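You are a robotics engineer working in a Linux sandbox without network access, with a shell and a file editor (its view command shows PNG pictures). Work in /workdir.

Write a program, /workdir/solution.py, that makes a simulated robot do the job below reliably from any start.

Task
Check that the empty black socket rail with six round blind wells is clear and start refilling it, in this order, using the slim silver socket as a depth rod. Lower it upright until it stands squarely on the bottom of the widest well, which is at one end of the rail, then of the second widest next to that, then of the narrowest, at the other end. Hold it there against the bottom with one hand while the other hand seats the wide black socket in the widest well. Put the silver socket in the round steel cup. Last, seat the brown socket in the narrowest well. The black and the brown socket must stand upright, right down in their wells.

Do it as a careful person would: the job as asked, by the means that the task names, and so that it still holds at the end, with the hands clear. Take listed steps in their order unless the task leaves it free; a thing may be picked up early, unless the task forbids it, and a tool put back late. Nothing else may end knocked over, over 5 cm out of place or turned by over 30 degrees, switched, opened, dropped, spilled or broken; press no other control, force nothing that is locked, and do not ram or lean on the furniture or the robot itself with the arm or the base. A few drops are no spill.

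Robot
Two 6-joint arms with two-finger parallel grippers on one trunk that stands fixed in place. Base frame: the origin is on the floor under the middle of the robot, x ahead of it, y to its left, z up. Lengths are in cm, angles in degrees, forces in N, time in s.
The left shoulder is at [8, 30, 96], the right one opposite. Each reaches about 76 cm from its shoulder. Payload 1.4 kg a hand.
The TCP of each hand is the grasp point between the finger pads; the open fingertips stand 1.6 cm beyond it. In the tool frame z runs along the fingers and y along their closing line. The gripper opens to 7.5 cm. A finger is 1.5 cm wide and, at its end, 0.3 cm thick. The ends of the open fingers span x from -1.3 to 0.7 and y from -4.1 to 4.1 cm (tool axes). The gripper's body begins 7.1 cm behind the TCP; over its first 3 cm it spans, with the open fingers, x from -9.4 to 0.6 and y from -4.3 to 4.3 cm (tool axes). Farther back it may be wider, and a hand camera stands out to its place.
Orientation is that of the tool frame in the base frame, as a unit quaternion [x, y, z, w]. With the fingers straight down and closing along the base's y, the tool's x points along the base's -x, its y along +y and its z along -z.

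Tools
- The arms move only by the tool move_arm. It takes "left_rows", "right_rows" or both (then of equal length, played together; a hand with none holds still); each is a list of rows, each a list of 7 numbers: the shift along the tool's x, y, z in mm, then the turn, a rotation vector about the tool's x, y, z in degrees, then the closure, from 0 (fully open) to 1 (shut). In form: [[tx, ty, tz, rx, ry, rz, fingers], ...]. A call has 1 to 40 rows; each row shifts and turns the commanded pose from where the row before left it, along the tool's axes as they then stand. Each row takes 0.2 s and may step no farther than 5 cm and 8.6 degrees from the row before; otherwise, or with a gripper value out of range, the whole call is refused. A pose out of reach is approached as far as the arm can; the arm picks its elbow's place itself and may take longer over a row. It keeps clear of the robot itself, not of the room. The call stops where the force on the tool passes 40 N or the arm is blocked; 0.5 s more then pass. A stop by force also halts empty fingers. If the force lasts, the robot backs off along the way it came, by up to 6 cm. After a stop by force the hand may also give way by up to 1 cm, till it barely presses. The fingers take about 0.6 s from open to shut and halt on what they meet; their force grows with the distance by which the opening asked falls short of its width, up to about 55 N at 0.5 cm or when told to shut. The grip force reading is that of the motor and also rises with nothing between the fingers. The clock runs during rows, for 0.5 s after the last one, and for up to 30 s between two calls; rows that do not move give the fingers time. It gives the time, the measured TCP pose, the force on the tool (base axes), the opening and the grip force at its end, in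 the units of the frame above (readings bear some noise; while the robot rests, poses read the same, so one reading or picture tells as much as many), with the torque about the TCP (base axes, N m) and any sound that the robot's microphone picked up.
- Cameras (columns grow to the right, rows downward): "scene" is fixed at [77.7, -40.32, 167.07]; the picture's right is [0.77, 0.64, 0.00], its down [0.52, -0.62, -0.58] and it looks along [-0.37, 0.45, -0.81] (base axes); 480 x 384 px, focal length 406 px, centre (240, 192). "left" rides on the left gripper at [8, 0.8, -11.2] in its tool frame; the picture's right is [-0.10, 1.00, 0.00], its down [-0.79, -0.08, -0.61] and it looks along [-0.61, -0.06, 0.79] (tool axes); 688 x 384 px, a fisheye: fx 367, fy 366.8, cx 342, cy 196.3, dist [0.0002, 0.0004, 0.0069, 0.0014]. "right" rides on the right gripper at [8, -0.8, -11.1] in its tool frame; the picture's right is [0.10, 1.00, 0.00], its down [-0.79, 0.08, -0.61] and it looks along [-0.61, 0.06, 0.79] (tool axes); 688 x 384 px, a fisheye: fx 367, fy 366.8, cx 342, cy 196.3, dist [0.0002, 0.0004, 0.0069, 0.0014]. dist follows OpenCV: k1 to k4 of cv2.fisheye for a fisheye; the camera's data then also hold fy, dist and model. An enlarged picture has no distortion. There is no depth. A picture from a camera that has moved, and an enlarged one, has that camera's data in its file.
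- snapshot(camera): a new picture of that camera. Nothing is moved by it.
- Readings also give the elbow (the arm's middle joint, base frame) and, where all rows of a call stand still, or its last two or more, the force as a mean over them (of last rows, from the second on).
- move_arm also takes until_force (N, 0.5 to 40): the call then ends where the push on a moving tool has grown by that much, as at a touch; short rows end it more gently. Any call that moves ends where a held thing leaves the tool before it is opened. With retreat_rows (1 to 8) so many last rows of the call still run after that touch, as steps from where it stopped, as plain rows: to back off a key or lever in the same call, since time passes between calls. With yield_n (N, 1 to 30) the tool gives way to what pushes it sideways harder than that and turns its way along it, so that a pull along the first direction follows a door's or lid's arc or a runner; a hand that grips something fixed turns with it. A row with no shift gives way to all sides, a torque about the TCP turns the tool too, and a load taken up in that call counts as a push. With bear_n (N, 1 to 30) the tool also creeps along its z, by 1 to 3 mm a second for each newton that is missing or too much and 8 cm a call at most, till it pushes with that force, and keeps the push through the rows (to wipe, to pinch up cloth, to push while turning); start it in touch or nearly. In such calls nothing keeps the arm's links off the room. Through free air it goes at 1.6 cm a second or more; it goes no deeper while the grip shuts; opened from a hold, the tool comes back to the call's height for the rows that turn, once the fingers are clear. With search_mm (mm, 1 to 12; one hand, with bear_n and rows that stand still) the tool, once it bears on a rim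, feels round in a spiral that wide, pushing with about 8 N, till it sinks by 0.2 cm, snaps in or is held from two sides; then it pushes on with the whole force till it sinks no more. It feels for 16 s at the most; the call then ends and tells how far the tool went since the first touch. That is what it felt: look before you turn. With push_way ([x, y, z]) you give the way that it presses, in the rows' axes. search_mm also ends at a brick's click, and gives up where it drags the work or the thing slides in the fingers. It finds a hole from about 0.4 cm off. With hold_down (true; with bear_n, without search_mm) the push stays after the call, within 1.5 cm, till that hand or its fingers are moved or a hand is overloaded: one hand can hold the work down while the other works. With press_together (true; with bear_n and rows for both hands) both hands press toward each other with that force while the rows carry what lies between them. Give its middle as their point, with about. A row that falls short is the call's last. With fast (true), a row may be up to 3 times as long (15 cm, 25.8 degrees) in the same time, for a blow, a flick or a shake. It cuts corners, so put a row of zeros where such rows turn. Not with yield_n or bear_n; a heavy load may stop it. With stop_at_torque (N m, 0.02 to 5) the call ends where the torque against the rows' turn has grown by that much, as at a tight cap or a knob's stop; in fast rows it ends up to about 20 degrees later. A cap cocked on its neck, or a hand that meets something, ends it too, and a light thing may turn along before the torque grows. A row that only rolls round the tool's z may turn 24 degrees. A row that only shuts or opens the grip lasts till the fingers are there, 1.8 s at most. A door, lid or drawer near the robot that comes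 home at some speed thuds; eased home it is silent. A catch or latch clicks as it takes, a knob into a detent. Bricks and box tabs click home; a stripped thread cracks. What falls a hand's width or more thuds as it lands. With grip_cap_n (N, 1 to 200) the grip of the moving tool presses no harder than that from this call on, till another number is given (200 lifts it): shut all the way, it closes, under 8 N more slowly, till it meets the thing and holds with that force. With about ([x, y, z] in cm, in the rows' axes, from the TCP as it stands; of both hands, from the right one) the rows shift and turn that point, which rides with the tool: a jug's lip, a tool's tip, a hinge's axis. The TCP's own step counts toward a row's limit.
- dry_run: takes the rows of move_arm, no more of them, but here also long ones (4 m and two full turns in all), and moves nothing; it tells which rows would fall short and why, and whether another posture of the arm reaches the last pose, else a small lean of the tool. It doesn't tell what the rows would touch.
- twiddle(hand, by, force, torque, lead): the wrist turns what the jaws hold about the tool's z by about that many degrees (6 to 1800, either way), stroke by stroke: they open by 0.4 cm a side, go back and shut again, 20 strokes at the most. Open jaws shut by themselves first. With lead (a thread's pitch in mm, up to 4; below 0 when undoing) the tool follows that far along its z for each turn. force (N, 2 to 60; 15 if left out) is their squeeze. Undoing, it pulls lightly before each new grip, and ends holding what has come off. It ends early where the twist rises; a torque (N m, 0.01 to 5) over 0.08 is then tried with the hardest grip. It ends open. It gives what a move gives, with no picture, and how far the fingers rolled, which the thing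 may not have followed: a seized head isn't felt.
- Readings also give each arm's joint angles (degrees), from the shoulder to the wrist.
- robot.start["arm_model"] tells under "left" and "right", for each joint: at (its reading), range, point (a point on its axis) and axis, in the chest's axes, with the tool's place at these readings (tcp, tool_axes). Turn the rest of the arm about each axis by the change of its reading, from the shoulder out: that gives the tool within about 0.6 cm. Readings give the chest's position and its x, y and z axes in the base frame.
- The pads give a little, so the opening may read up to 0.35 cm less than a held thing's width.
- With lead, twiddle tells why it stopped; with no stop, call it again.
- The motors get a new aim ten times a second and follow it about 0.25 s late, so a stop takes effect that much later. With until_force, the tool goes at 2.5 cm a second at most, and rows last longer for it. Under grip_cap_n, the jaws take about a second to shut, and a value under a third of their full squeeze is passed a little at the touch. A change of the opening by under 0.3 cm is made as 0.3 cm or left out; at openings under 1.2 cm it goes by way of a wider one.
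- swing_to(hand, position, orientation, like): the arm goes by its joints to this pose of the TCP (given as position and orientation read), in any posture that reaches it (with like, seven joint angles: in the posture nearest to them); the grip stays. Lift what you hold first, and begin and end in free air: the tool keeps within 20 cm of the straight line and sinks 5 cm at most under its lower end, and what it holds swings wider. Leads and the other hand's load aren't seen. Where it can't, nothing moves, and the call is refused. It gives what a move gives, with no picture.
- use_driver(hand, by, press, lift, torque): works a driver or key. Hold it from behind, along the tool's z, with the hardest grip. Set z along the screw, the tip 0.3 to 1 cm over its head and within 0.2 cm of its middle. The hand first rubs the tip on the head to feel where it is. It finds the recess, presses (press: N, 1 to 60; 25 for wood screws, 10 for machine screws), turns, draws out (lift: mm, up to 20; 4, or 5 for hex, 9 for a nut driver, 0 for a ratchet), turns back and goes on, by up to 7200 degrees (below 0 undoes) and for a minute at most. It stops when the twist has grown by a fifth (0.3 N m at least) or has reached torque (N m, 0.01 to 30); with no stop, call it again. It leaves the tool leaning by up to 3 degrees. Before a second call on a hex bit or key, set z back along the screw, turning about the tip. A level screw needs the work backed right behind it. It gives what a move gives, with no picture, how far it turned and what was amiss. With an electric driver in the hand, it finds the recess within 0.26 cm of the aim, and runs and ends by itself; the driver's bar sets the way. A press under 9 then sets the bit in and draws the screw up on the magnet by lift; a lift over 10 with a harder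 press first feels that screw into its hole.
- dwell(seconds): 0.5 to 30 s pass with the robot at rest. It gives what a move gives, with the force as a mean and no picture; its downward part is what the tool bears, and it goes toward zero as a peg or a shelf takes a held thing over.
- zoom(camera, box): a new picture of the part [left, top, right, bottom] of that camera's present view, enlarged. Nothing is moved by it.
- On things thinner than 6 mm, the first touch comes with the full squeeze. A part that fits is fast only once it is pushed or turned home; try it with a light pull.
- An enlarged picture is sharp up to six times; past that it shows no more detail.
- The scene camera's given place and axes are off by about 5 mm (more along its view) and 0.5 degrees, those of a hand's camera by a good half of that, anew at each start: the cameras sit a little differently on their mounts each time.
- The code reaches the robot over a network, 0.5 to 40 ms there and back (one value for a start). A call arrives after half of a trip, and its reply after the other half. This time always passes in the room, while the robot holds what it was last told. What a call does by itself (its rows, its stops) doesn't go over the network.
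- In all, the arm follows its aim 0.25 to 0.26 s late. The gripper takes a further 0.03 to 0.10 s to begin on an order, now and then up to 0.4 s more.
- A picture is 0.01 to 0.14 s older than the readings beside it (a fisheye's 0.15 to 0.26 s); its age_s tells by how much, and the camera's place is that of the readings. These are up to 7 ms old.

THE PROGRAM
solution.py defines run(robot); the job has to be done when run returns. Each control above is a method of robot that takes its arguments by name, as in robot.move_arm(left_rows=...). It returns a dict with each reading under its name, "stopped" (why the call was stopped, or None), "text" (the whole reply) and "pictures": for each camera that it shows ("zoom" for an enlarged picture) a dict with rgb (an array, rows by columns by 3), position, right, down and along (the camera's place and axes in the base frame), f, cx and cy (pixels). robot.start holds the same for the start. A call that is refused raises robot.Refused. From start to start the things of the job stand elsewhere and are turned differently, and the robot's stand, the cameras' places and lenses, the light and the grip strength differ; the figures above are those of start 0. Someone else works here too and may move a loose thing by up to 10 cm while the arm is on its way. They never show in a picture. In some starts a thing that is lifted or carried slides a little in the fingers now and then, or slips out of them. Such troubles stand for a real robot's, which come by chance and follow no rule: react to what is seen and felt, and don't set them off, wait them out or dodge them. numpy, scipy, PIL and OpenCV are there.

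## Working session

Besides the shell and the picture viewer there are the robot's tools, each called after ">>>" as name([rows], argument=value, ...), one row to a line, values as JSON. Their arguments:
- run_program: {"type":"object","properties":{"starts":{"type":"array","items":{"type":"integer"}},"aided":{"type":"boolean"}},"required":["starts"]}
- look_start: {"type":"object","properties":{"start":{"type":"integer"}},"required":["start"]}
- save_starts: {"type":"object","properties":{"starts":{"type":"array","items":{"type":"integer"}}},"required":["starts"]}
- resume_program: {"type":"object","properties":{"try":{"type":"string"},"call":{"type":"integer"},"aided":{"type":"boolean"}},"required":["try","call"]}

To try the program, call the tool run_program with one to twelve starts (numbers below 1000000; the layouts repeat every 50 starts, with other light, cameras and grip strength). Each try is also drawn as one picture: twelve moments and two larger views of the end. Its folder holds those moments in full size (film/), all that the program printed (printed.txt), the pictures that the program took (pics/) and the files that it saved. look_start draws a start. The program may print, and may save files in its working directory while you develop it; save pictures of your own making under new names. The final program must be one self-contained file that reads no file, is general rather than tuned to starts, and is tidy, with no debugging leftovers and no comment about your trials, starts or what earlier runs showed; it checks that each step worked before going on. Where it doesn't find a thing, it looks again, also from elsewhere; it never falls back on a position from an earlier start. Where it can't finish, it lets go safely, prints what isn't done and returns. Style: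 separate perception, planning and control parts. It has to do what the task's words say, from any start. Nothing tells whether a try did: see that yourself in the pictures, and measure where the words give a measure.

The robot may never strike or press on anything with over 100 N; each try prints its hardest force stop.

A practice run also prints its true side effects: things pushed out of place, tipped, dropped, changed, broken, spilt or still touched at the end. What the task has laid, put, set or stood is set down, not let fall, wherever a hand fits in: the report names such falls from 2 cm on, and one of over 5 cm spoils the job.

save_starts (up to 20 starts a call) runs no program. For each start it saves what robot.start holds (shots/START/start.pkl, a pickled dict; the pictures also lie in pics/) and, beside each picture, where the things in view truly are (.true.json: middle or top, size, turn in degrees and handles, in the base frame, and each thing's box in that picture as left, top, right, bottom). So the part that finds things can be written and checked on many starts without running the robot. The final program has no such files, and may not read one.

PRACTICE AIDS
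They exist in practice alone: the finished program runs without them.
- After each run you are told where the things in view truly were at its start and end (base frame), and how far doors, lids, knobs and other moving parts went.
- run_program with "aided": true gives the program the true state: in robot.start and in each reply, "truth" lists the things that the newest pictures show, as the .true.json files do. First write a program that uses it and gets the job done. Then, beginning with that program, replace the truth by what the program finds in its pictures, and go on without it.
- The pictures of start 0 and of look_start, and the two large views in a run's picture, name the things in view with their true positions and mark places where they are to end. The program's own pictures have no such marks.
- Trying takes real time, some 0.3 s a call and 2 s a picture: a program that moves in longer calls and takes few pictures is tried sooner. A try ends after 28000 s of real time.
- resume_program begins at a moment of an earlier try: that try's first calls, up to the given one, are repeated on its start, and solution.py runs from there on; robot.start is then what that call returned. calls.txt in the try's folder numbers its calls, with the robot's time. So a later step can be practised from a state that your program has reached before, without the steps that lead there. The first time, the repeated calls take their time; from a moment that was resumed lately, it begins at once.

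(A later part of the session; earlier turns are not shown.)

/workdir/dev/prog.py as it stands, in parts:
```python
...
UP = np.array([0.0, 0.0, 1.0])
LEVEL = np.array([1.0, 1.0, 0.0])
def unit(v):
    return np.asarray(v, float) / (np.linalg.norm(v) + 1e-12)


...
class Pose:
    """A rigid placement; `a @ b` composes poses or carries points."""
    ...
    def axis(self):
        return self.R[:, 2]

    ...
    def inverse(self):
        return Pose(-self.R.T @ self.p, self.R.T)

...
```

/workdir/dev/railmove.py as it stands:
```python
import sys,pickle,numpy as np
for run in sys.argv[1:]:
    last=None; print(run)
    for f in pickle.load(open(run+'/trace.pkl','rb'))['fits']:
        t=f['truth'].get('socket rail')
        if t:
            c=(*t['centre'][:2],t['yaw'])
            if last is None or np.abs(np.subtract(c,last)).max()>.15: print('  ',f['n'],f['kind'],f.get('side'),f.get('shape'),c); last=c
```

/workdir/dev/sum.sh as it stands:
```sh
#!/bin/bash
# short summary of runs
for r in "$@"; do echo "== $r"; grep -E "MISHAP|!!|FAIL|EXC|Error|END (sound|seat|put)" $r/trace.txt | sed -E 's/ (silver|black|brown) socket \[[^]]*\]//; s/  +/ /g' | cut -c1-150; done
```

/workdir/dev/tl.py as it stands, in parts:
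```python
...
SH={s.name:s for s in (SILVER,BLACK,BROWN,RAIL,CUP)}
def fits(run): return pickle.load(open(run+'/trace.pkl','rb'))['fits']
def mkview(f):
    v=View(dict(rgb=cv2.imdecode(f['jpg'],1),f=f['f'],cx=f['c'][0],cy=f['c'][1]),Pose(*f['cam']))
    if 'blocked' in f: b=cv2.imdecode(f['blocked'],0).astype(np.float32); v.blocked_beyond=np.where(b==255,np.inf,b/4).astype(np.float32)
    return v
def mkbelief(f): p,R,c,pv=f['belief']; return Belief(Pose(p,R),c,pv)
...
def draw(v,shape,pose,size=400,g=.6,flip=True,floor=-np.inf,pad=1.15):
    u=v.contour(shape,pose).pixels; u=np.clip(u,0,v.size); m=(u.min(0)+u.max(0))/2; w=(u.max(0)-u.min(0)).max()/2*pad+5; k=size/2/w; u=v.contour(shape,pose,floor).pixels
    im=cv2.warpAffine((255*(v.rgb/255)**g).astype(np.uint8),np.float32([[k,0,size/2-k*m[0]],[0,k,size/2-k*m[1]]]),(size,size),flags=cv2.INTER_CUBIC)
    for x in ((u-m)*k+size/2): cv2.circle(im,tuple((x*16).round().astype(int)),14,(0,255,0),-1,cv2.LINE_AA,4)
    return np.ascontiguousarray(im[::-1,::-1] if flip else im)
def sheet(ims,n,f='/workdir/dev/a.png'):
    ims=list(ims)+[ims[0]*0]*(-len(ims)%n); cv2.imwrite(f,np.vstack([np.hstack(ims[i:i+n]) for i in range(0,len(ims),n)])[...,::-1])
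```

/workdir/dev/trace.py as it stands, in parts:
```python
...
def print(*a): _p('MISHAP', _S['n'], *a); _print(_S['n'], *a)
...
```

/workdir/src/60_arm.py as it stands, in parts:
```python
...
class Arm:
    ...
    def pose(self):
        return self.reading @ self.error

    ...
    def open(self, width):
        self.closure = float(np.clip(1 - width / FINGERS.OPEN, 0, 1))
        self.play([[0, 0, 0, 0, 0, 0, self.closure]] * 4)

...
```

```bash
cd /workdir && for s in 28 32; do echo == $s; grep -n -B8 -A8 "Mishap" runs/019_start$s/trace.txt | cut -c1-220; done; cat dev/tl.py
```

```text
== 28
15-   36 sight l silver sc 0.89 sh 1.00 ppc  92 tipz 89.74 d [0.11 0.01 0.02] [0.  0.  0.2] err [-1.67  0.23  1.23] [-0.8 -4.4  0.7] 
16-   37 sight l silver sc 0.79 sh 1.00 ppc  97 tipz 89.74 d [-0.09 -0.11 -0.  ] [-0.  -0.1  8.8] err [-1.76  0.12  1.23] [-7.2 -4.6 -5.4] 
17-   41 grip  l silver sc 0.89/0.89 mer 0.70/0.70 sh 0.78 w 1.4 foot [ 2.88 -0.02  3.67] d [-0.02  0.08  0.02] 0.4 lean 0.6 true 1 est-true [ 0.09 -0.1   0.14]
18- 42 END take left t=47.9 silver socket [ 47.1 -10.   90.2] 1 rel [-14.11   4.44   1.7 ] silver [-14.11   4.44   1.7 ] 1 
19-   42 ramp [5.74 4.43]
20-   46 grip  l silver sc 0.89/0.89 mer 0.69/0.69 sh 0.78 w 1.4 foot [ 2.88 -0.01  3.68] d [0.   0.01 0.01] 0.2 lean 0.5 true 1 est-true [ 0.24 -0.92 -0.04]
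21-   47 sight l socket sc 0.65 sh 0.61 ppc  29 tipz 90.96 d [0. 0. 0.] [0. 0. 0.] err [-1.75 -0.31  1.21] [-7.2 -4.6 -5.4] FAIL
22- 47 END sound left t=55.6 silver socket [61.9  7.8 93.5] 1 rel [8.7  0.52 5.  ] silver [8.7  0.52 5.  ] 1 EXC
23:MISHAP 47 Mishap: the socket rail is not where it was.
24-   60 find socket rail [57.2   1.14 86.  ] true [58.   0.  87.1] sc 0.80 sh 1.00 next 0.56
25-   60 find steel cup [ 55.61 -33.72  86.  ] true [ 56.4 -34.6  88.5] sc 0.64 sh 1.00 next 0.22
26-   60 find black socket [43.22  9.94 86.  ] true [44.2  8.7 87.5] sc 0.70 sh 1.00 next 0.37
27-   60 find brown socket [ 44.46 -19.03  86.  ] true [ 45.3 -20.   88. ] sc 0.65 sh 1.00 next 0.45
28-   60 ramp [4.33 4.43]
29-   61 grip  l silver sc 0.89/0.89 mer 0.69/0.69 sh 0.78 w 1.4 foot [ 2.88 -0.    3.68] d [-0.    0.01  0.  ] 0.1 lean 1.5 true 1 est-true [ 0.8  -0.69 -0.47]
30-   62 sight l socket sc 0.84 sh 0.74 ppc  29 tipz 90.90 d [-0.48  0.99  0.45] [ 0.4 -1.7 -7.7] err [-1.53  0.81  1.18] [ 0.3 -4.1  3. ] 
31-   65 grip  l silver sc 0.90/0.91 mer 0.71/0.71 sh 0.78 w 1.4 foot [2.88 0.   3.68] d [-0.  0.  0.] 0.0 lean 0.4 true 1 est-true [-0.01 -0.39 -0.05]
== 32
80-  180 sight l black  sc 0.82 sh 1.00 ppc 100 tipz 90.78 d [ 0.01 -0.12  0.01] [ 0.  -0.   0.9] err [-0.15  0.09  0.13] [-0.8  0.1 -0.9] 
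81-  182 sight l black  sc 0.78 sh 1.00 ppc 110 tipz 88.59 d [-0.01 -0.12 -0.01] [-0.1 -0.  -0.2] err [-0.16 -0.03  0.12] [-0.6  0.  -0.8] 
82-  185 sight l black  sc 0.73 sh 1.00 ppc 121 tipz 87.84 d [-0.01 -0.05 -0.03] [ 0.  -0.1  0.1] err [-0.16 -0.08  0.09] [-0.7 -0.1 -0.8] 
83-  186 sight l black  sc 0.72 sh 1.00 ppc 131 tipz 87.84 d [0.   0.01 0.  ] [-0.  -0.  -0.4] err [-0.16 -0.07  0.09] [-0.4 -0.1 -0.6] 
84-  190 grip  l black  sc 0.73/0.73 mer 0.49/0.50 sh 0.68 w 3.03 foot [ 1.56 -0.    2.28] d [ 0.01 -0.04  0.03] 0.2 lean 0.3 true 0 est-true [ 0.37 -0.09  0.02]
85-191 END take left t=205.4 black socket [52.3 15.1 89.4] 0 rel [12.01 19.4   1.9 ] silver [-8.41 -0.24  0.4 ] 1 
86-  193 grip  r silver sc 0.90/0.91 mer 0.32/0.33 sh 0.36 w 1.39 foot [ 2.68 -0.01  3.73] d [ 0.01 -0.   -0.02] 0.1 lean 1.2 true 1 est-true [ 0.1  -0.11 -0.01]
87-  194 sight r socket sc 0.36 sh 0.80 ppc  49 tipz 86.39 d [0. 0. 0.] [0. 0. 0.] err [-0.08 -0.55 -0.72] [-2.8  2.5  0.1] FAIL
88:MISHAP 194 Mishap: the socket rail is not where it was.
89-  210 find socket rail [62.86 -4.81 86.  ] true [63.  -5.  87.1] sc 0.81 sh 1.00 next 0.54
90-  210 find steel cup [ 68.2  -26.57  86.  ] true [ 68.5 -27.   88.5] sc 0.60 sh 1.00 next 0.24
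91-  210 find brown socket [ 51.52 -23.55  86.  ] true [ 51.6 -23.9  88. ] sc 0.83 sh 1.00 next 0.46
92-  210 ramp [4.33 4.43]
93-  211 grip  r silver sc 0.88/0.89 mer 0.68/0.68 sh 0.76 w 1.39 foot [ 2.68 -0.    3.72] d [ 0.01  0.   -0.  ] 0.1 lean 2.3 true 1 est-true [0.17 0.06 0.44]
94-  212 sight r socket sc 0.83 sh 1.00 ppc  22 tipz 90.40 d [-0.1  -0.07 -0.43] [0.  0.7 0.7] err [-0.15 -0.4  -0.87] [-2.4  2.1 -0.3] 
95-  214 grip  r silver sc 0.90/0.90 mer 0.68/0.69 sh 0.76 w 1.39 foot [ 2.68 -0.    3.73] d [ 0.   -0.    0.01] 0.1 lean 1.7 true 1 est-true [0.06 0.03 0.02]
96-  215 sight r socket sc 0.87 sh 0.91 ppc  48 tipz 90.67 d [ 0.04 -0.01 -0.04] [ 0.   0.2 -0. ] err [-0.11 -0.42 -0.91] [-2.4  2.2 -0.2] 
import sys,pickle,time,glob; sys.path.insert(0,'/workdir/dev'); from prog import *
np.set_printoptions(suppress=True,precision=2,linewidth=200)
N={'silver socket':'deep socket','black socket':'impact socket','brown socket':'wrench socket','socket rail':'socket rail','steel cup':'steel parts cup'}
SH={s.name:s for s in (SILVER,BLACK,BROWN,RAIL,CUP)}
def fits(run): return pickle.load(open(run+'/trace.pkl','rb'))['fits']
def mkview(f):
    v=View(dict(rgb=cv2.imdecode(f['jpg'],1),f=f['f'],cx=f['c'][0],cy=f['c'][1]),Pose(*f['cam']))
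    if 'blocked' in f: b=cv2.imdecode(f['blocked'],0).astype(np.float32); v.blocked_beyond=np.where(b==255,np.inf,b/4).astype(np.float32)
    return v
def mkbelief(f): p,R,c,pv=f['belief']; return Belief(Pose(p,R),c,pv)
def truepose(f,name=None):
    t=f['truth'][N[name or f['shape']]]; return Pose([*t['centre'][:2],86],yaw(t['yaw']+180))
def draw(v,shape,pose,size=400,g=.6,flip=True,floor=-np.inf,pad=1.15):
    u=v.contour(shape,pose).pixels; u=np.clip(u,0,v.size); m=(u.min(0)+u.max(0))/2; w=(u.max(0)-u.min(0)).max()/2*pad+5; k=size/2/w; u=v.contour(shape,pose,floor).pixels
    im=cv2.warpAffine((255*(v.rgb/255)**g).astype(np.uint8),np.float32([[k,0,size/2-k*m[0]],[0,k,size/2-k*m[1]]]),(size,size),flags=cv2.INTER_CUBIC)
    for x in ((u-m)*k+size/2): cv2.circle(im,tuple((x*16).round().astype(int)),14,(0,255,0),-1,cv2.LINE_AA,4)
    return np.ascontiguousarray(im[::-1,::-1] if flip else im)
def sheet(ims,n,f='/workdir/dev/a.png'):
    ims=list(ims)+[ims[0]*0]*(-len(ims)%n); cv2.imwrite(f,np.vstack([np.hstack(ims[i:i+n]) for i in range(0,len(ims),n)])[...,::-1])
```

```bash
cd /workdir && cat > dev/v1.py <<'E'
from tl import *
ims=[]
for run,ns in (('019_start26',(170,195)),('019_start32',(None,194)),('019_start28',(36,37))):
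    F=fits('runs/'+run)
    if ns[0] is None:
        ns=([f['n'] for f in F if f['kind']=='sight' and f['side']=='right' and f['n']<ns[1]][-1],ns[1])
    for n in ns:
        f=[f for f in F if f['n']==n and f['kind']=='sight'][0]; v=mkview(f); print(run,n,f['shape'],v.size, np.sqrt(np.diag(f['belief'][2])), f['radius'])
        ims.append(draw(v,SH[f['shape']],Pose(*f['pose']),size=500,floor=f['floor']))
sheet([ims[i] for i in (0,2,4,1,3,5)],3)
E
cd dev && cp prog.py /tmp/prog_019.py && cd .. && PYTHONPATH=dev python3 dev/v1.py; sed -n 1,17p runs/019_start28/trace.txt | cut -c1-200
```

```text
  mount left 1.00 [0.09 0.28 0.09]
  mount right 1.01 [-0.09 -0.13  0.15]
   18 find socket rail [57.2   1.14 86.  ] true [58.   0.  87.1] sc 0.81 sh 1.00 next 0.57
   18 find steel cup [ 55.61 -33.74  86.  ] true [ 56.4 -34.6  88.5] sc 0.64 sh 1.00 next 0.24
   18 find black socket [43.22  9.94 86.  ] true [44.2  8.7 87.5] sc 0.70 sh 1.00 next 0.37
   18 find brown socket [ 44.46 -19.03  86.  ] true [ 45.3 -20.   88. ] sc 0.65 sh 1.00 next 0.45
   18 find silver socket [46.11 -8.95 86.  ] true [ 47.  -10.   88.5] sc 0.71 sh 1.00 next 0.36
  plan silver socket [46.11 -8.95 86.  ] cost 0.54 tilt 42 slant -0 bite 2.1
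   20 sight l silver sc 0.96 sh 0.73 ppc  52 tipz 100.50 d [-1.9  -0.03  1.3 ] [-2.7 -4.1 -0.4] err [-1.9  -0.03  1.3 ] [-0.4 -4.8  0.9] 
  plan silver socket [46.11 -8.95 86.  ] cost 0.72 tilt 48 slant 0 bite 2.1
   24 sight l silver sc 0.89 sh 0.84 ppc 104 tipz 94.56 d [-0.07 -0.04 -0.06] [ 0.1 -0.3  0.7] err [-1.97 -0.02  1.24] [-1.1 -5.   0.6] 
   26 sight l silver sc 0.82 sh 1.00 ppc  89 tipz 92.14 d [ 0.03  0.1  -0.06] [ 0.2  0.2 -0.4] err [-1.92  0.06  1.21] [-0.8 -4.7  0.9] 
   31 settle l 5 calls True [0.   0.04 0.11] 0.2
   32 sight l silver sc 0.89 sh 1.00 ppc  83 tipz 90.25 d [0.15 0.13 0.03] [ 0.1  0.2 -0.1] err [-1.77  0.21  1.22] [-0.7 -4.5  0.9] 
   36 sight l silver sc 0.89 sh 1.00 ppc  92 tipz 89.74 d [0.11 0.01 0.02] [0.  0.  0.2] err [-1.67  0.23  1.23] [-0.8 -4.4  0.7] 
   37 sight l silver sc 0.79 sh 1.00 ppc  97 tipz 89.74 d [-0.09 -0.11 -0.  ] [-0.  -0.1  8.8] err [-1.76  0.12  1.23] [-7.2 -4.6 -5.4] 
   41 grip  l silver sc 0.89/0.89 mer 0.70/0.70 sh 0.78 w 1.4 foot [ 2.88 -0.02  3.67] d [-0.02  0.08  0.02] 0.4 lean 0.6 true 1 est-true [ 0.09 -0.1   0.14]Traceback (most recent call last):
  File "/workdir/dev/v1.py", line 1, in <module>
    from tl import *
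  File "/workdir/dev/tl.py", line 1, in <module>
    import sys,pickle,time,glob; sys.path.insert(0,'/workdir/dev'); from prog import *
                                                                    ^^^^^^^^^^^^^^^^^^
  File "/workdir/dev/prog.py", line 14, in <module>
    import cv2
ModuleNotFoundError: No module named 'cv2'
```

View /workdir/dev/a.png

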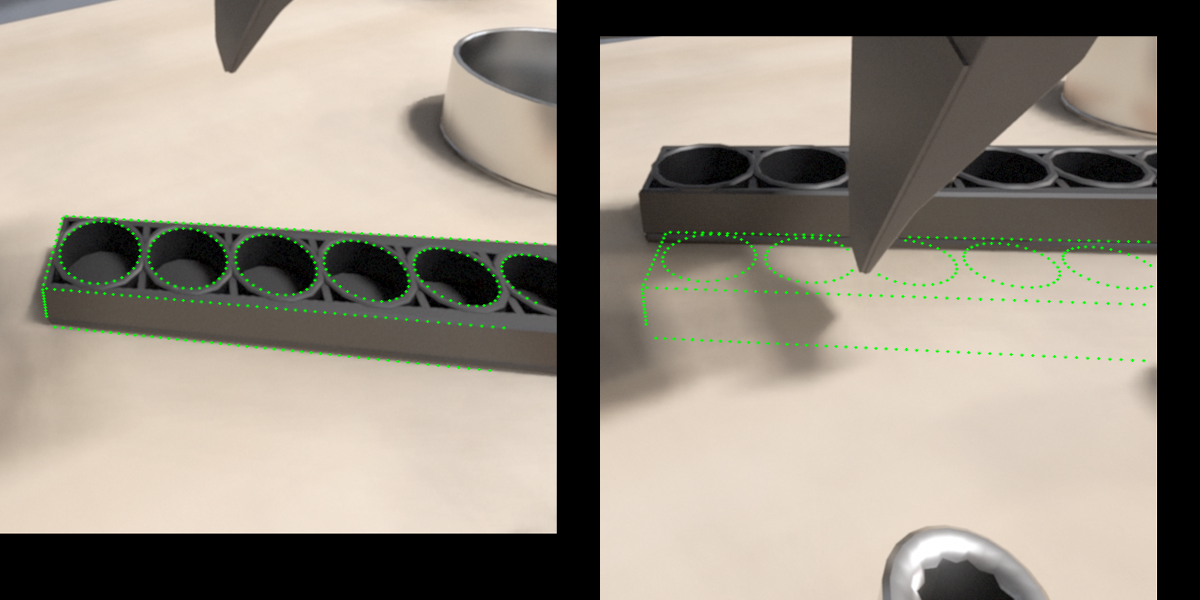

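```bash
cd /workdir && python3 dev/v1.py
```

```text
019_start26 170 socket rail [688 688] [0.2  0.2  0.2  0.01 0.01 0.01] 1.195376921612402
019_start26 195 socket rail [688 688] [0.02 0.01 0.01 0.   0.   0.  ] 0.6436784290065805
019_start32 171 socket rail [688 688] [0.22 0.22 0.22 0.01 0.01 0.01] 1.249280887932513
019_start32 194 socket rail [688 688] [0.02 0.01 0.01 0.   0.   0.  ] 0.6476376002514014
019_start28 36 silver socket [688 688] [0.1  0.1  0.09 0.01 0.01 0.06] 0.898355253413843
019_start28 37 silver socket [688 688] [0.04 0.04 0.   0.   0.   0.06] 0.6970361833773732
```

View /workdir/dev/a.png

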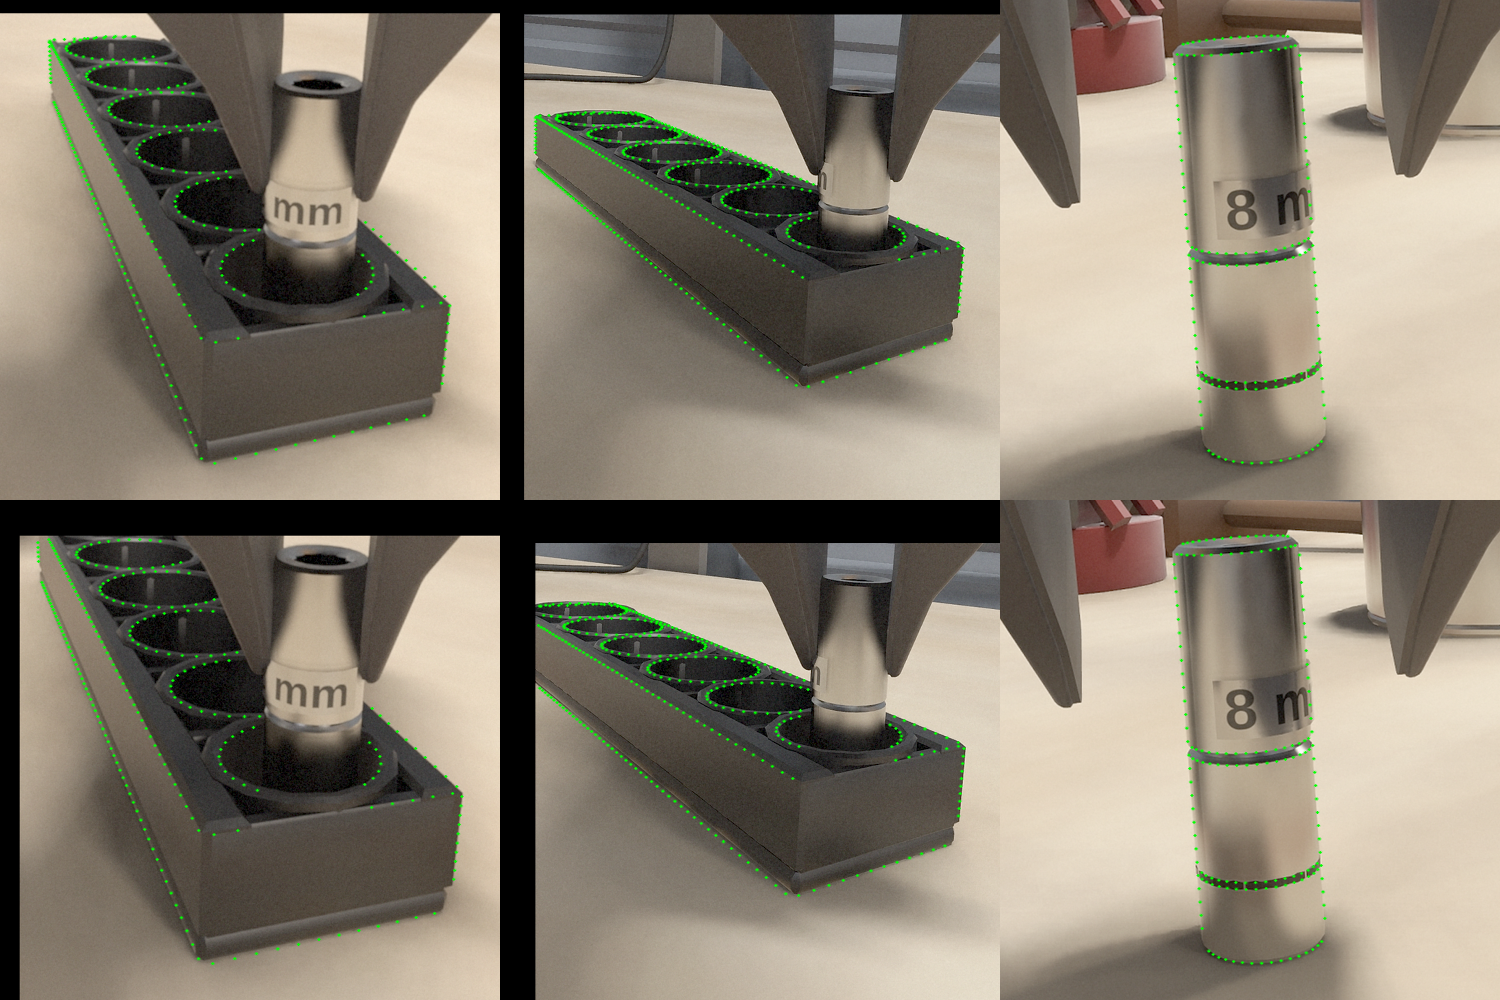

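```bash
cd /workdir && python3 dev/railmove.py runs/019_start{24,28,29,31} runs/018_start19 | cut -c1-200; bash dev/sum.sh runs/019_start* | grep -v "END put"
```

```text
runs/019_start24
   3 mount left fingers (63.0, 5.0, -120.0)
   235 sight left socket rail (63.2, 4.9, -121.0)
runs/019_start28
   3 mount left fingers (58.0, 0.0, -120.0)
   84 grip left silver socket (58.1, -0.1, -121.0)
   270 sight left socket rail (58.4, -0.2, -122.0)
runs/019_start29
   3 mount left fingers (63.0, 0.0, -120.0)
   238 sight left socket rail (63.4, -0.2, -122.0)
runs/019_start31
   3 mount left fingers (63.0, 5.0, -120.0)
   202 grip left black socket (63.2, 5.0, -120.0)
   228 grip left black socket (63.2, 5.0, -121.0)
   328 sight right socket rail (63.4, 5.1, -121.0)
runs/018_start19
   3 mount left fingers (63.0, 0.0, -120.0)
   240 grip left black socket (63.0, 0.1, -119.0)
   273 grip left black socket (62.8, 0.2, -118.0)
== runs/019_start21
 67 END sound left t=76.1 1 rel [ 7.9 -0.29 0.4 ] silver [ 7.9 -0.29 0.4 ] 1 
100 END sound left t=107.3 2 rel [ 4.23 -0.33 0.4 ] silver [ 4.23 -0.33 0.4 ] 2 
175 END sound right t=193.0 1 rel [-8.27 -0.27 0.4 ] silver [-8.27 -0.27 0.4 ] 1 
 180 sight l black sc 0.02 sh 1.00 ppc 84 tipz 92.94 d [0. 0. 0.] [0. 0. 0.] err [ 0.55 1.02 -0.01] [ 0.7 -0. 3. ] FAIL
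180 END take left t=200.8 1 rel [-8.27 -0.27 0.4 ] silver [-8.27 -0.27 0.4 ] 1 EXC
MISHAP 180 Mishap: the black socket is not where it was.
247 END seat left t=265.9 0 rel [ 8.08 -0.19 0.4 ] silver [-8.27 -0.27 0.4 ] 1 
329 END seat right t=354.4 0 rel [-8.47 0.07 0.4 ] silver [-20.9 -22.8 0.3] 0 
== runs/019_start23
 71 END sound left t=79.9 2 rel [ 8.16 -0.14 0.4 ] silver [ 8.16 -0.14 0.4 ] 2 
102 END sound left t=109.7 2 rel [ 4.32 -0.28 0.4 ] silver [ 4.32 -0.28 0.4 ] 2 
182 END sound right t=202.2 2 rel [-8.37 -0.1 0.4 ] silver [-8.37 -0.1 0.4 ] 2 
245 END seat left t=262.4 0 rel [ 7.89 -0.06 0.4 ] silver [-8.32 -0.19 0.4 ] 2 
331 END seat right t=355.4 0 rel [-8.56 0.02 0.4 ] silver [-12.33 -16.24 0.3 ] 0 
== runs/019_start24
 73 END sound left t=82.4 2 rel [ 7.99 -0.24 0.4 ] silver [ 7.99 -0.24 0.4 ] 2 
102 END sound left t=109.4 2 rel [ 4.37 -0.37 0.4 ] silver [ 4.37 -0.37 0.4 ] 2 
183 END sound right t=204.5 2 rel [-8.36 -0.32 0.4 ] silver [-8.36 -0.32 0.4 ] 2 
237 END seat left t=256.6 0 rel [ 8.04 -0.18 0.4 ] silver [-8.28 -0.19 0.4 ] 2 
346 END seat right t=372.1 0 rel [-8.39 -0.02 0.4 ] silver [-16.85 -19.92 0.3 ] 0 
== runs/019_start25
 64 END sound left t=69.0 1 rel [ 8.11 -0.05 0.4 ] silver [ 8.11 -0.05 0.4 ] 1 
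 92 END sound left t=94.2 1 rel [ 4.3 -0.06 0.4 ] silver [ 4.3 -0.06 0.4 ] 1 
168 END sound right t=176.4 1 rel [-8.46 -0.15 0.4 ] silver [-8.46 -0.15 0.4 ] 1 
 173 sight l black sc 0.01 sh 1.00 ppc 81 tipz 92.82 d [0. 0. 0.] [0. 0. 0.] err [-0.14 2.05 -0.44] [1.4 2.3 2.1] FAIL
173 END take left t=182.3 1 rel [-8.51 -0.06 0.4 ] silver [-8.51 -0.06 0.4 ] 1 EXC
MISHAP 173 Mishap: the black socket is not where it was.
251 END seat left t=259.6 0 rel [7.84 0.02 0.4 ] silver [-8.45 -0.37 0.4 ] 1 
332 END seat right t=345.9 0 rel [-8.46 -0.15 0.4 ] silver [-18.91 -17.85 0.3 ] 0 
== runs/019_start26
 60 END sound left t=65.8 1 rel [8.06 0.04 0.4 ] silver [8.06 0.04 0.4 ] 1 
 93 END sound left t=96.3 2 rel [ 4.5 -0.4 0.4] silver [ 4.5 -0.4 0.4] 2 
171 END sound right t=179.3 1 rel [-8.27 -0.27 0.4 ] silver [-8.27 -0.27 0.4 ] 1 
 195 sight r socket sc 0.38 sh 0.58 ppc 56 tipz 86.44 d [0. 0. 0.] [0. 0. 0.] err [-0.73 0.18 0.3 ] [-1.3 -0.1 -1.1] FAIL
MISHAP 195 Mishap: the socket rail is not where it was.
240 END sound right t=246.6 1 rel [-8.05 -0.26 0.4 ] silver [-8.05 -0.26 0.4 ] 1 
270 END seat left t=274.1 0 rel [8.1 0.17 0.4 ] silver [-8.05 -0.26 0.4 ] 1 
347 END seat right t=354.7 0 rel [-8.61 0.11 0.4 ] silver [-15.75 -19.72 0.3 ] 0 
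== runs/019_start28
 47 sight l socket sc 0.65 sh 0.61 ppc 29 tipz 90.96 d [0. 0. 0.] [0. 0. 0.] err [-1.75 -0.31 1.21] [-7.2 -4.6 -5.4] FAIL
 47 END sound left t=55.6 1 rel [8.7 0.52 5. ] silver [8.7 0.52 5. ] 1 EXC
MISHAP 47 Mishap: the socket rail is not where it was.
 86 END sound left t=92.4 2 rel [ 8.18 -0.22 0.4 ] silver [ 8.18 -0.22 0.4 ] 2 
115 END sound left t=119.1 1 rel [ 4.29 -0.34 0.4 ] silver [ 4.29 -0.34 0.4 ] 1 
193 END sound right t=202.8 1 rel [-8.39 -0.02 0.4 ] silver [-8.39 -0.02 0.4 ] 1 
272 END seat left t=277.4 0 rel [ 7.91 -0.01 0.4 ] silver [-8.37 0.19 0.4 ] 1 
346 END seat right t=356.9 0 rel [-8.46 0.14 0.4 ] silver [-30.39 -16.28 0.3 ] 0 
== runs/019_start29
 70 END sound left t=75.6 3 rel [ 8.16 -0.14 0.4 ] silver [ 8.16 -0.14 0.4 ] 3 
101 END sound left t=105.2 2 rel [ 4.27 -0.19 0.4 ] silver [ 4.27 -0.19 0.4 ] 2 
185 END sound right t=205.3 1 rel [-8.29 -0.05 0.4 ] silver [-8.29 -0.05 0.4 ] 1 
240 END seat left t=259.7 0 rel [ 8.01 -0.18 0.4 ] silver [-8.13 -0.01 0.4 ] 1 
311 END seat right t=338.4 0 rel [-8.58 -0.05 0.4 ] silver [-10.55 -24.63 0.3 ] 0 
== runs/019_start30
 69 END sound left t=77.2 1 rel [ 7.99 -0.24 0.4 ] silver [ 7.99 -0.24 0.4 ] 1 
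 97 END sound left t=103.4 1 rel [ 4.14 -0.38 0.4 ] silver [ 4.14 -0.38 0.4 ] 1 
185 END sound right t=199.7 1 rel [-8.34 0.04 0.4 ] silver [-8.34 0.04 0.4 ] 1 
236 END seat left t=249.4 0 rel [ 7.94 -0.15 0.4 ] silver [-8.3 0.17 0.4 ] 1 
317 END seat right t=336.1 0 rel [-8.56 0.02 0.4 ] silver [-29.57 -11.99 0.3 ] 0 
== runs/019_start31
 67 END sound left t=78.1 2 rel [ 8.21 -0.22 0.4 ] silver [ 8.21 -0.22 0.4 ] 2 
100 END sound left t=109.0 1 rel [ 4.27 -0.19 0.4 ] silver [ 4.27 -0.19 0.4 ] 1 
183 END sound right t=202.4 2 rel [-8.25 0.09 0.4 ] silver [-8.25 0.09 0.4 ] 2 
248 END seat left t=263.6 0 rel [ 7.91 -0.15 0.4 ] silver [-8.21 0.08 0.4 ] 2 
330 END seat right t=352.5 0 rel [-8.33 -0.11 0.4 ] silver [-23.1 -24.26 0.3 ] 0 
== runs/019_start32
 62 END sound left t=69.9 2 rel [ 8.08 -0.19 0.4 ] silver [ 8.08 -0.19 0.4 ] 2 
 93 END sound left t=98.9 1 rel [ 4.3 -0.06 0.4 ] silver [ 4.3 -0.06 0.4 ] 1 
172 END sound right t=186.7 1 rel [-8.41 -0.24 0.4 ] silver [-8.41 -0.24 0.4 ] 1 
 194 sight r socket sc 0.36 sh 0.80 ppc 49 tipz 86.39 d [0. 0. 0.] [0. 0. 0.] err [-0.08 -0.55 -0.72] [-2.8 2.5 0.1] FAIL
MISHAP 194 Mishap: the socket rail is not where it was.
239 END sound right t=252.3 1 rel [-8.32 -0.19 0.4 ] silver [-8.32 -0.19 0.4 ] 1 
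275 END seat left t=286.9 0 rel [ 7.89 -0.06 0.4 ] silver [-8.32 -0.19 0.4 ] 2 
362 END seat right t=379.1 0 rel [-8.44 0.21 0.4 ] silver [-16.3 -15.76 0.3 ] 0 
```

```bash
cd /workdir && cat > dev/lean.py <<'E'
from tl import *
import re
for run in sys.argv[1:]:
    F=fits(run); ends=[int(l.split()[0]) for l in open(run+'/trace.txt') if 'END sound' in l and 'EXC' not in l]
    out=[]
    for n in ends:
        s=[f for f in F if f['n']<=n and f['kind']=='sight'][-1]; g=[f for f in F if f['n']<=n and f['kind']=='grip'][-1]
        s0=[f for f in F if f['n']<g['n'] and f['kind']=='sight'][-1]; g0=[f for f in F if f['n']<s0['n'] and f['kind']=='grip'][-1]
        def rel(s,g):
            P=mkbelief(s).pose@Pose(*s['pose']).inverse()@Pose(*g['pose'])
            o=unit((P.p-np.array([8,30 if s['side']=='left' else -30,0]))*LEVEL); return np.degrees([P.axis@o,P.axis@np.cross(UP,o)])
        out.append(f"{s['side'][0]} {rel(s0,g0).round(1)}->{rel(s,g).round(1)} t{s['truth']['deep socket']['tilt']}")
    print(run[-7:],' | '.join(out))
E
python3 dev/lean.py runs/018_start* runs/019_start*
```

```text
start13 l [ 0.3 -0.3]->[-0.7 -0.2] t2 | l [-0.1 -0. ]->[-1.1 -0.1] t2 | r [ 0.3 -0.1]->[-0.6 -0.3] t1
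start15 l [ 0.1 -0. ]->[-1.5  0.2] t2 | l [-1.   0.3]->[-0.2 -0. ] t1 | r [-0.1 -0.1]->[-1.   0.1] t1
start16 l [-0.9 -0.1]->[-0.2 -0. ] t1 | l [-0.5  0. ]->[-0.8  0. ] t1 | r [ 0.  -0.2]->[-0.1 -0.2] t1
start18 l [0.9 0.1]->[-0.4 -0. ] t1 | l [-0.4 -0. ]->[-0.6 -0. ] t0 | r [-0.5  0.4]->[-0.9 -0.3] t1
start19 l [-0.4  0.3]->[-0.3  0.1] t1 | l [-0.4 -0.1]->[-2.  0.] t2 | r [ 0.6 -0.6]->[-1.6  0.4] t2
start20 l [0.1 0.1]->[-1.2 -0.1] t2 | l [-0.3 -0. ]->[-1.4  0. ] t2 | r [ 0. -0.]->[-0.3 -0.3] t1
_start3 l [ 0.4 -0.2]->[-0.6  0.1] t1 | l [-0.2 -0.4]->[-1.2  0.1] t2 | r [-0.6  0.4]->[-0.6 -0.3] t1
_start6 l [ 0.3 -0.1]->[-0.6 -0.1] t1 | l [-0.  0.]->[-0.4 -0.1] t1 | r [ 0.3 -0.3]->[-0.4 -0.2] t1
start21 l [-0.1 -0.2]->[-0.5 -0. ] t1 | l [0.2 0.1]->[-0.9  0.1] t2 | r [-0.6 -0.1]->[-1.1 -0.5] t1
start23 l [-0.4 -0.2]->[-1.4  0.2] t2 | l [-0.1  0. ]->[-2.   0.1] t2 | r [ 0.4 -0.2]->[-1.3  0.3] t2
start24 l [-0.4 -0. ]->[-0.7  0.1] t2 | l [-0.3 -0. ]->[-1.3  0.1] t2 | r [ 0.6 -0.3]->[-1.3  0.4] t2
start25 l [-0.4  0. ]->[0. 0.] t1 | l [-0. -0.]->[-0.1  0.1] t1 | r [ 0.  -0.3]->[-0.2 -0.3] t1
start26 l [-0.1 -0.2]->[0.1 0. ] t1 | l [-0.2 -0.1]->[-1. -0.] t2 | r [ 0.1 -0.6]->[-0.6 -0.3] t1 | r [-0.3 -0.3]->[-0.8 -0.4] t1
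start28 l [-0.   0.7]->[-1.1 -0. ] t2 | l [-0.2 -0.2]->[-1.   0.1] t1 | r [-0.2 -0. ]->[ 0.  -0.4] t1
start29 l [-0.6  0. ]->[-0.7  0.2] t3 | l [-0.1  0.1]->[-1.   0.2] t2 | r [-0.6 -0.4]->[-1.3  0.3] t1
start30 l [-0.4 -0.1]->[-0.8  0. ] t1 | l [0.2 0.1]->[-1.6 -0. ] t1 | r [0.  0.2]->[-1.5  0.8] t1
start31 l [-0.3  0.3]->[-1.3 -0. ] t2 | l [-0.4 -0. ]->[-0.1  0.3] t1 | r [ 0.8 -0.1]->[-1.3  0.5] t2
start32 l [ 0.1 -0.3]->[-1.3  0.3] t2 | l [-0.6 -0.1]->[-1.4  0.2] t1 | r [ 0.4 -0.2]->[-1.  -0.5] t1 | r [-0.4 -0.5]->[-1.2 -0.4] t1
```

```bash
cd /workdir && awk '$1>=214 && $1<=300' runs/018_start19/trace.txt | cut -c1-190; grep -h "plan black" runs/018_start19/trace.txt
```

```text
  217 grip  l black  sc 0.75/0.75 mer 0.50/0.51 sh 0.67 w 3.0 foot [1.52 0.01 2.33] d [ 0.    0.   -0.01] 0.0 lean 0.2 true 1 est-true [-0.01  0.24 -0.11]
  218 sight l socket sc 0.64 sh 0.63 ppc  45 tipz 89.57 d [-0.08 -0.19  0.09] [ 0.1  0.1 -0. ] err [-0.68 -0.55 -0.85] [-0.4  3.3 -1.8] 
  222 settle l 4 calls True [-0.05  0.01 -0.05] 0.5
  223 grip  l black  sc 0.75/0.75 mer 0.51/0.51 sh 0.67 w 3.0 foot [1.52 0.01 2.33] d [ 0.  0. -0.] 0.0 lean 0.4 true 2 est-true [-0.06  0.01  0.08]
  224 sight l socket sc 0.62 sh 0.63 ppc  44 tipz 89.18 d [-0.07  0.    0.01] [ 0.   0.2 -0. ] err [-0.75 -0.55 -0.84] [-0.4  3.4 -1.8] 
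  234 sink l 10 calls load [-0.08 -0.11 -1.22] miss [-0.4   0.11 -1.64] 1.3
  239 settle l 5 calls True [ 0.01 -0.01 -0.4 ] 0.2
  240 grip  l black  sc 0.75/0.75 mer 0.50/0.50 sh 0.67 w 3.0 foot [1.52 0.01 2.32] d [ 0. -0. -0.] 0.0 lean 0.1 true 1 est-true [-0.35 -0.01  0.03]
  241 sight l socket sc 0.64 sh 0.63 ppc  43 tipz 89.53 d [ 0.24 -0.05 -0.01] [ 0.2 -0.1 -0.1] err [-0.51 -0.59 -0.84] [-0.4  3.4 -1.5] 
  244 grip  l black  sc 0.64/0.64 mer 0.43/0.43 sh 0.67 w 3.0 foot [1.52 0.01 2.32] d [ 0. -0. -0.] 0.1 lean 0.5 true 1 est-true [-0.06  0.    0.06]
  245 sight l socket sc 0.61 sh 0.55 ppc  46 tipz 88.80 d [-0.01  0.02 -0.06] [-0.   0.1  0.1] err [-0.52 -0.57 -0.9 ] [-0.5  3.4 -1.6] 
  250 sink l 5 calls load [-0.26  0.08 -1.25] miss [-0.22  0.08 -1.72] 1.1
  254 settle l 4 calls True [-0.01  0.01 -0.27] 0.4
  255 grip  l black  sc 0.72/0.72 mer 0.48/0.48 sh 0.67 w 3.0 foot [1.52 0.01 2.32] d [-0. -0.  0.] 0.0 lean 0.4 true 2 est-true [-0.18 -0.02  0.  ]
  256 sight l socket sc 0.63 sh 0.63 ppc  44 tipz 89.45 d [0.06 0.03 0.05] [ 0.  -0.2 -0.1] err [-0.45 -0.55 -0.85] [-0.5  3.3 -1.5] 
  268 sink l 12 calls load [-1.09  0.49 -1.34] miss [-0.44  0.22 -1.69] 1.7
  272 settle l 4 calls True [0.04 0.   0.21] 1.0
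  273 grip  l black  sc 0.67/0.67 mer 0.45/0.44 sh 0.67 w 3.0 foot [1.51 0.01 2.33] d [-0. -0.  0.] 0.0 lean 1.0 true 1 est-true [-0.46  0.05  0.03]
  274 sight l socket sc 0.63 sh 0.59 ppc  42 tipz 88.94 d [ 0.23 -0.16  0.01] [ 0.1  0.  -0.6] err [-0.24 -0.7  -0.84] [-0.1  3.3 -1.1] 
  277 grip  l black  sc 0.60/0.61 mer 0.40/0.41 sh 0.67 w 3.0 foot [1.52 0.01 2.32] d [ 0.01  0.   -0.01] 0.0 lean 0.9 true 1 est-true [-0.21  0.1   0.12]
  278 sight l socket sc 0.60 sh 0.55 ppc  46 tipz 88.66 d [-0.06 -0.12 -0.05] [ 0.   0.1 -0. ] err [-0.3  -0.82 -0.89] [-0.1  3.4 -1.1] 
  287 sink l 9 calls load [0. 0. 0.] miss [-0.03  0.03 -1.12] 0.4
  289 sink l 2 calls load [-0.1   0.04 -0.56] miss [-0.08  0.01 -0.98] 0.5
  294 sight l socket sc 0.69 sh 0.55 ppc  44 tipz 92.52 d [-0.01  0.01  0.01] [-0.1 -0.2 -0.5] err [-0.27 -0.83 -0.87] [ 0.4  3.2 -0.8] 
  295 seat? black socket sc 0.81/0.81 sh 0.42 lean 1.2 [-0.05  0.1   0.05] [True, True]
296 END seat left t=318.0 black socket [66.8  7.3 87.9] 0 rel [ 8.1  -0.11  0.4 ] silver [-8.28  0.02  0.4 ] 1 
  298 ramp [4.33 7.2 ]
  plan black socket [67.71 15.81 86.  ] cost 0.89 tilt 51 slant 0 bite 1.9
  plan black socket [67.71 15.81 86.  ] cost 0.89 tilt 51 slant 0 bite 1.9
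```

```bash
cd /workdir && for r in runs/018_start* runs/019_start*; do echo -n "${r: -7} "; awk '/grip  l black/{g=$0} /sink l/&&g&&!d{print substr(g,index(g,"lean")); d=1}' $r/trace.txt | tr '\n' ' '; awk '/END take left.*black/{a=$1} /END seat left/{printf "calls %d ", $1-a}' $r/trace.txt; awk '/grip  r brown/{g=$0} /sink r/&&g&&!d{print substr(g,index(g,"lean")); d=1}' $r/trace.txt| tr '\n' ' '; awk '/END take right.*brown/{a=$1} /END seat right/{printf "calls %d\n", $1-a}' $r/trace.txt; done
```

```text
start13 lean 0.3 true 1 est-true [ 0.08  0.05 -0.04] calls 38 lean 1.0 true 0 est-true [ 0.12 -0.12  0.08] calls 28
start15 lean 0.0 true 1 est-true [-0.01  0.1   0.02] calls 40 lean 0.6 true 1 est-true [ 0.15 -0.01  0.15] calls 29
start16 lean 0.3 true 1 est-true [ 0.04 -0.03 -0.06] calls 34 lean 0.2 true 1 est-true [ 0.   -0.02  0.03] calls 32
start18 lean 0.2 true 0 est-true [0.12 0.06 0.09] calls 29 lean 0.3 true 1 est-true [ 0.11 -0.13 -0.03] calls 44
start19 lean 0.4 true 2 est-true [-0.06  0.01  0.08] calls 97 lean 0.3 true 0 est-true [ 0.05 -0.   -0.03] calls 29
start20 lean 0.1 true 1 est-true [-0.    0.05  0.05] calls 34 lean 0.2 true 0 est-true [ 0.14 -0.13 -0.13] calls 39
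_start3 lean 0.5 true 1 est-true [0.01 0.02 0.1 ] calls 40 lean 0.6 true 0 est-true [ 0.   -0.04  0.05] calls 28
_start6 lean 0.1 true 1 est-true [ 0.03 -0.1  -0.05] calls 41 lean 0.2 true 1 est-true [ 0.05 -0.14  0.05] calls 37
start21 lean 0.5 true 0 est-true [ 0.02 -0.02 -0.03] calls 36 lean 0.6 true 1 est-true [ 0.1  -0.05  0.11] calls 35
start23 lean 0.0 true 1 est-true [-0.04 -0.07  0.02] calls 46 lean 0.4 true 1 est-true [ 0.05  0.18 -0.05] calls 28
start24 lean 0.5 true 2 est-true [-0.04 -0.06 -0.01] calls 37 lean 0.4 true 0 est-true [ 0.09 -0.11 -0.16] calls 51
start25 lean 0.1 true 0 est-true [0.01 0.03 0.03] calls 44 lean 0.2 true 1 est-true [ 0.09  0.11 -0.01] calls 34
start26 lean 0.3 true 0 est-true [ 0.09  0.07 -0.03] calls 78 lean 0.5 true 1 est-true [ 0.04 -0.02  0.09] calls 27
start28 lean 0.3 true 1 est-true [ 0.13  0.08 -0.03] calls 61 lean 0.7 true 0 est-true [ 0.06 -0.09  0.  ] calls 28
start29 lean 0.4 true 1 est-true [ 0.01 -0.    0.17] calls 32 lean 0.6 true 1 est-true [ 0.15  0.03 -0.12] calls 25
start30 lean 0.0 true 1 est-true [ 0.02 -0.01 -0.04] calls 34 lean 0.6 true 1 est-true [ 0.   -0.06  0.02] calls 33
start31 lean 0.2 true 1 est-true [-0.05  0.07  0.01] calls 45 lean 0.3 true 1 est-true [ 0.13  0.11 -0.05] calls 29
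start32 lean 0.1 true 1 est-true [ 0.02  0.13 -0.03] calls 84 lean 0.3 true 1 est-true [ 0.1  -0.05 -0.09] calls 35
```

```bash
cd /workdir && cat dev/mv.py; python3 dev/mv.py 018_start19 left 219 290 1.52 0.01 2.33 2>&1 | cut -c1-190
```

```text
import sys;sys.path.insert(0,'/workdir/dev')
from tl import *
run,side,a,b=sys.argv[1],sys.argv[2],int(sys.argv[3]),int(sys.argv[4]); tip=np.array(eval(sys.argv[5])) if len(sys.argv)>5 else PINCH
d=pickle.load(open(f'/workdir/runs/{run}/trace.pkl','rb')); prev=None
base=np.array([6,30 if side=='left' else -30,0])
for n,name,kw,o in d['moves']:
    P=Pose(o[side+'_position'],Rotation.from_quat(o[side+'_orientation']).as_matrix())
    if a<=n<=b and prev is not None:
        C=Pose()
        for r in kw.get(side+'_rows',[]): C=C@Pose(np.array(r[:3])/10,turn(np.radians(r[3:6])))
        out=unit((P.p-base)*LEVEL); F=np.array([out,np.cross(UP,out),UP])
        print(n,name[:4],'cmd',F@prev.R@(C@tip-tip),'did',F@(P@tip-prev@tip),'rot',np.degrees(F@turn_vector(P.R@prev.R.T)).round(1),'z %.2f'%(P@tip)[2],'w',o[side+'_grip_width'],'F',(F@o[side+'_ft_force']).round(1),"elb",o[side+"_joint angles"][3],o["stopped"] or "")
    prev=P
Traceback (most recent call last):
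  File "/workdir/dev/mv.py", line 12, in <module>
    print(n,name[:4],'cmd',F@prev.R@(C@tip-tip),'did',F@(P@tip-prev@tip),'rot',np.degrees(F@turn_vector(P.R@prev.R.T)).round(1),'z %.2f'%(P@tip)[2],'w',o[side+'_grip_width'],'F',(F@o[side+'_
                                     ~^~~~
  File "/workdir/dev/prog.py", line 75, in __matmul__
    return np.asarray(other, float) @ self.R.T + self.p
           ~~~~~~~~~~~~~~~~~~~~~~~~~^~~~~~~~~~
ValueError: matmul: Input operand 0 does not have enough dimensions (has 0, gufunc core with signature (n?,k),(k,m?)->(n?,m?) requires 1)
```

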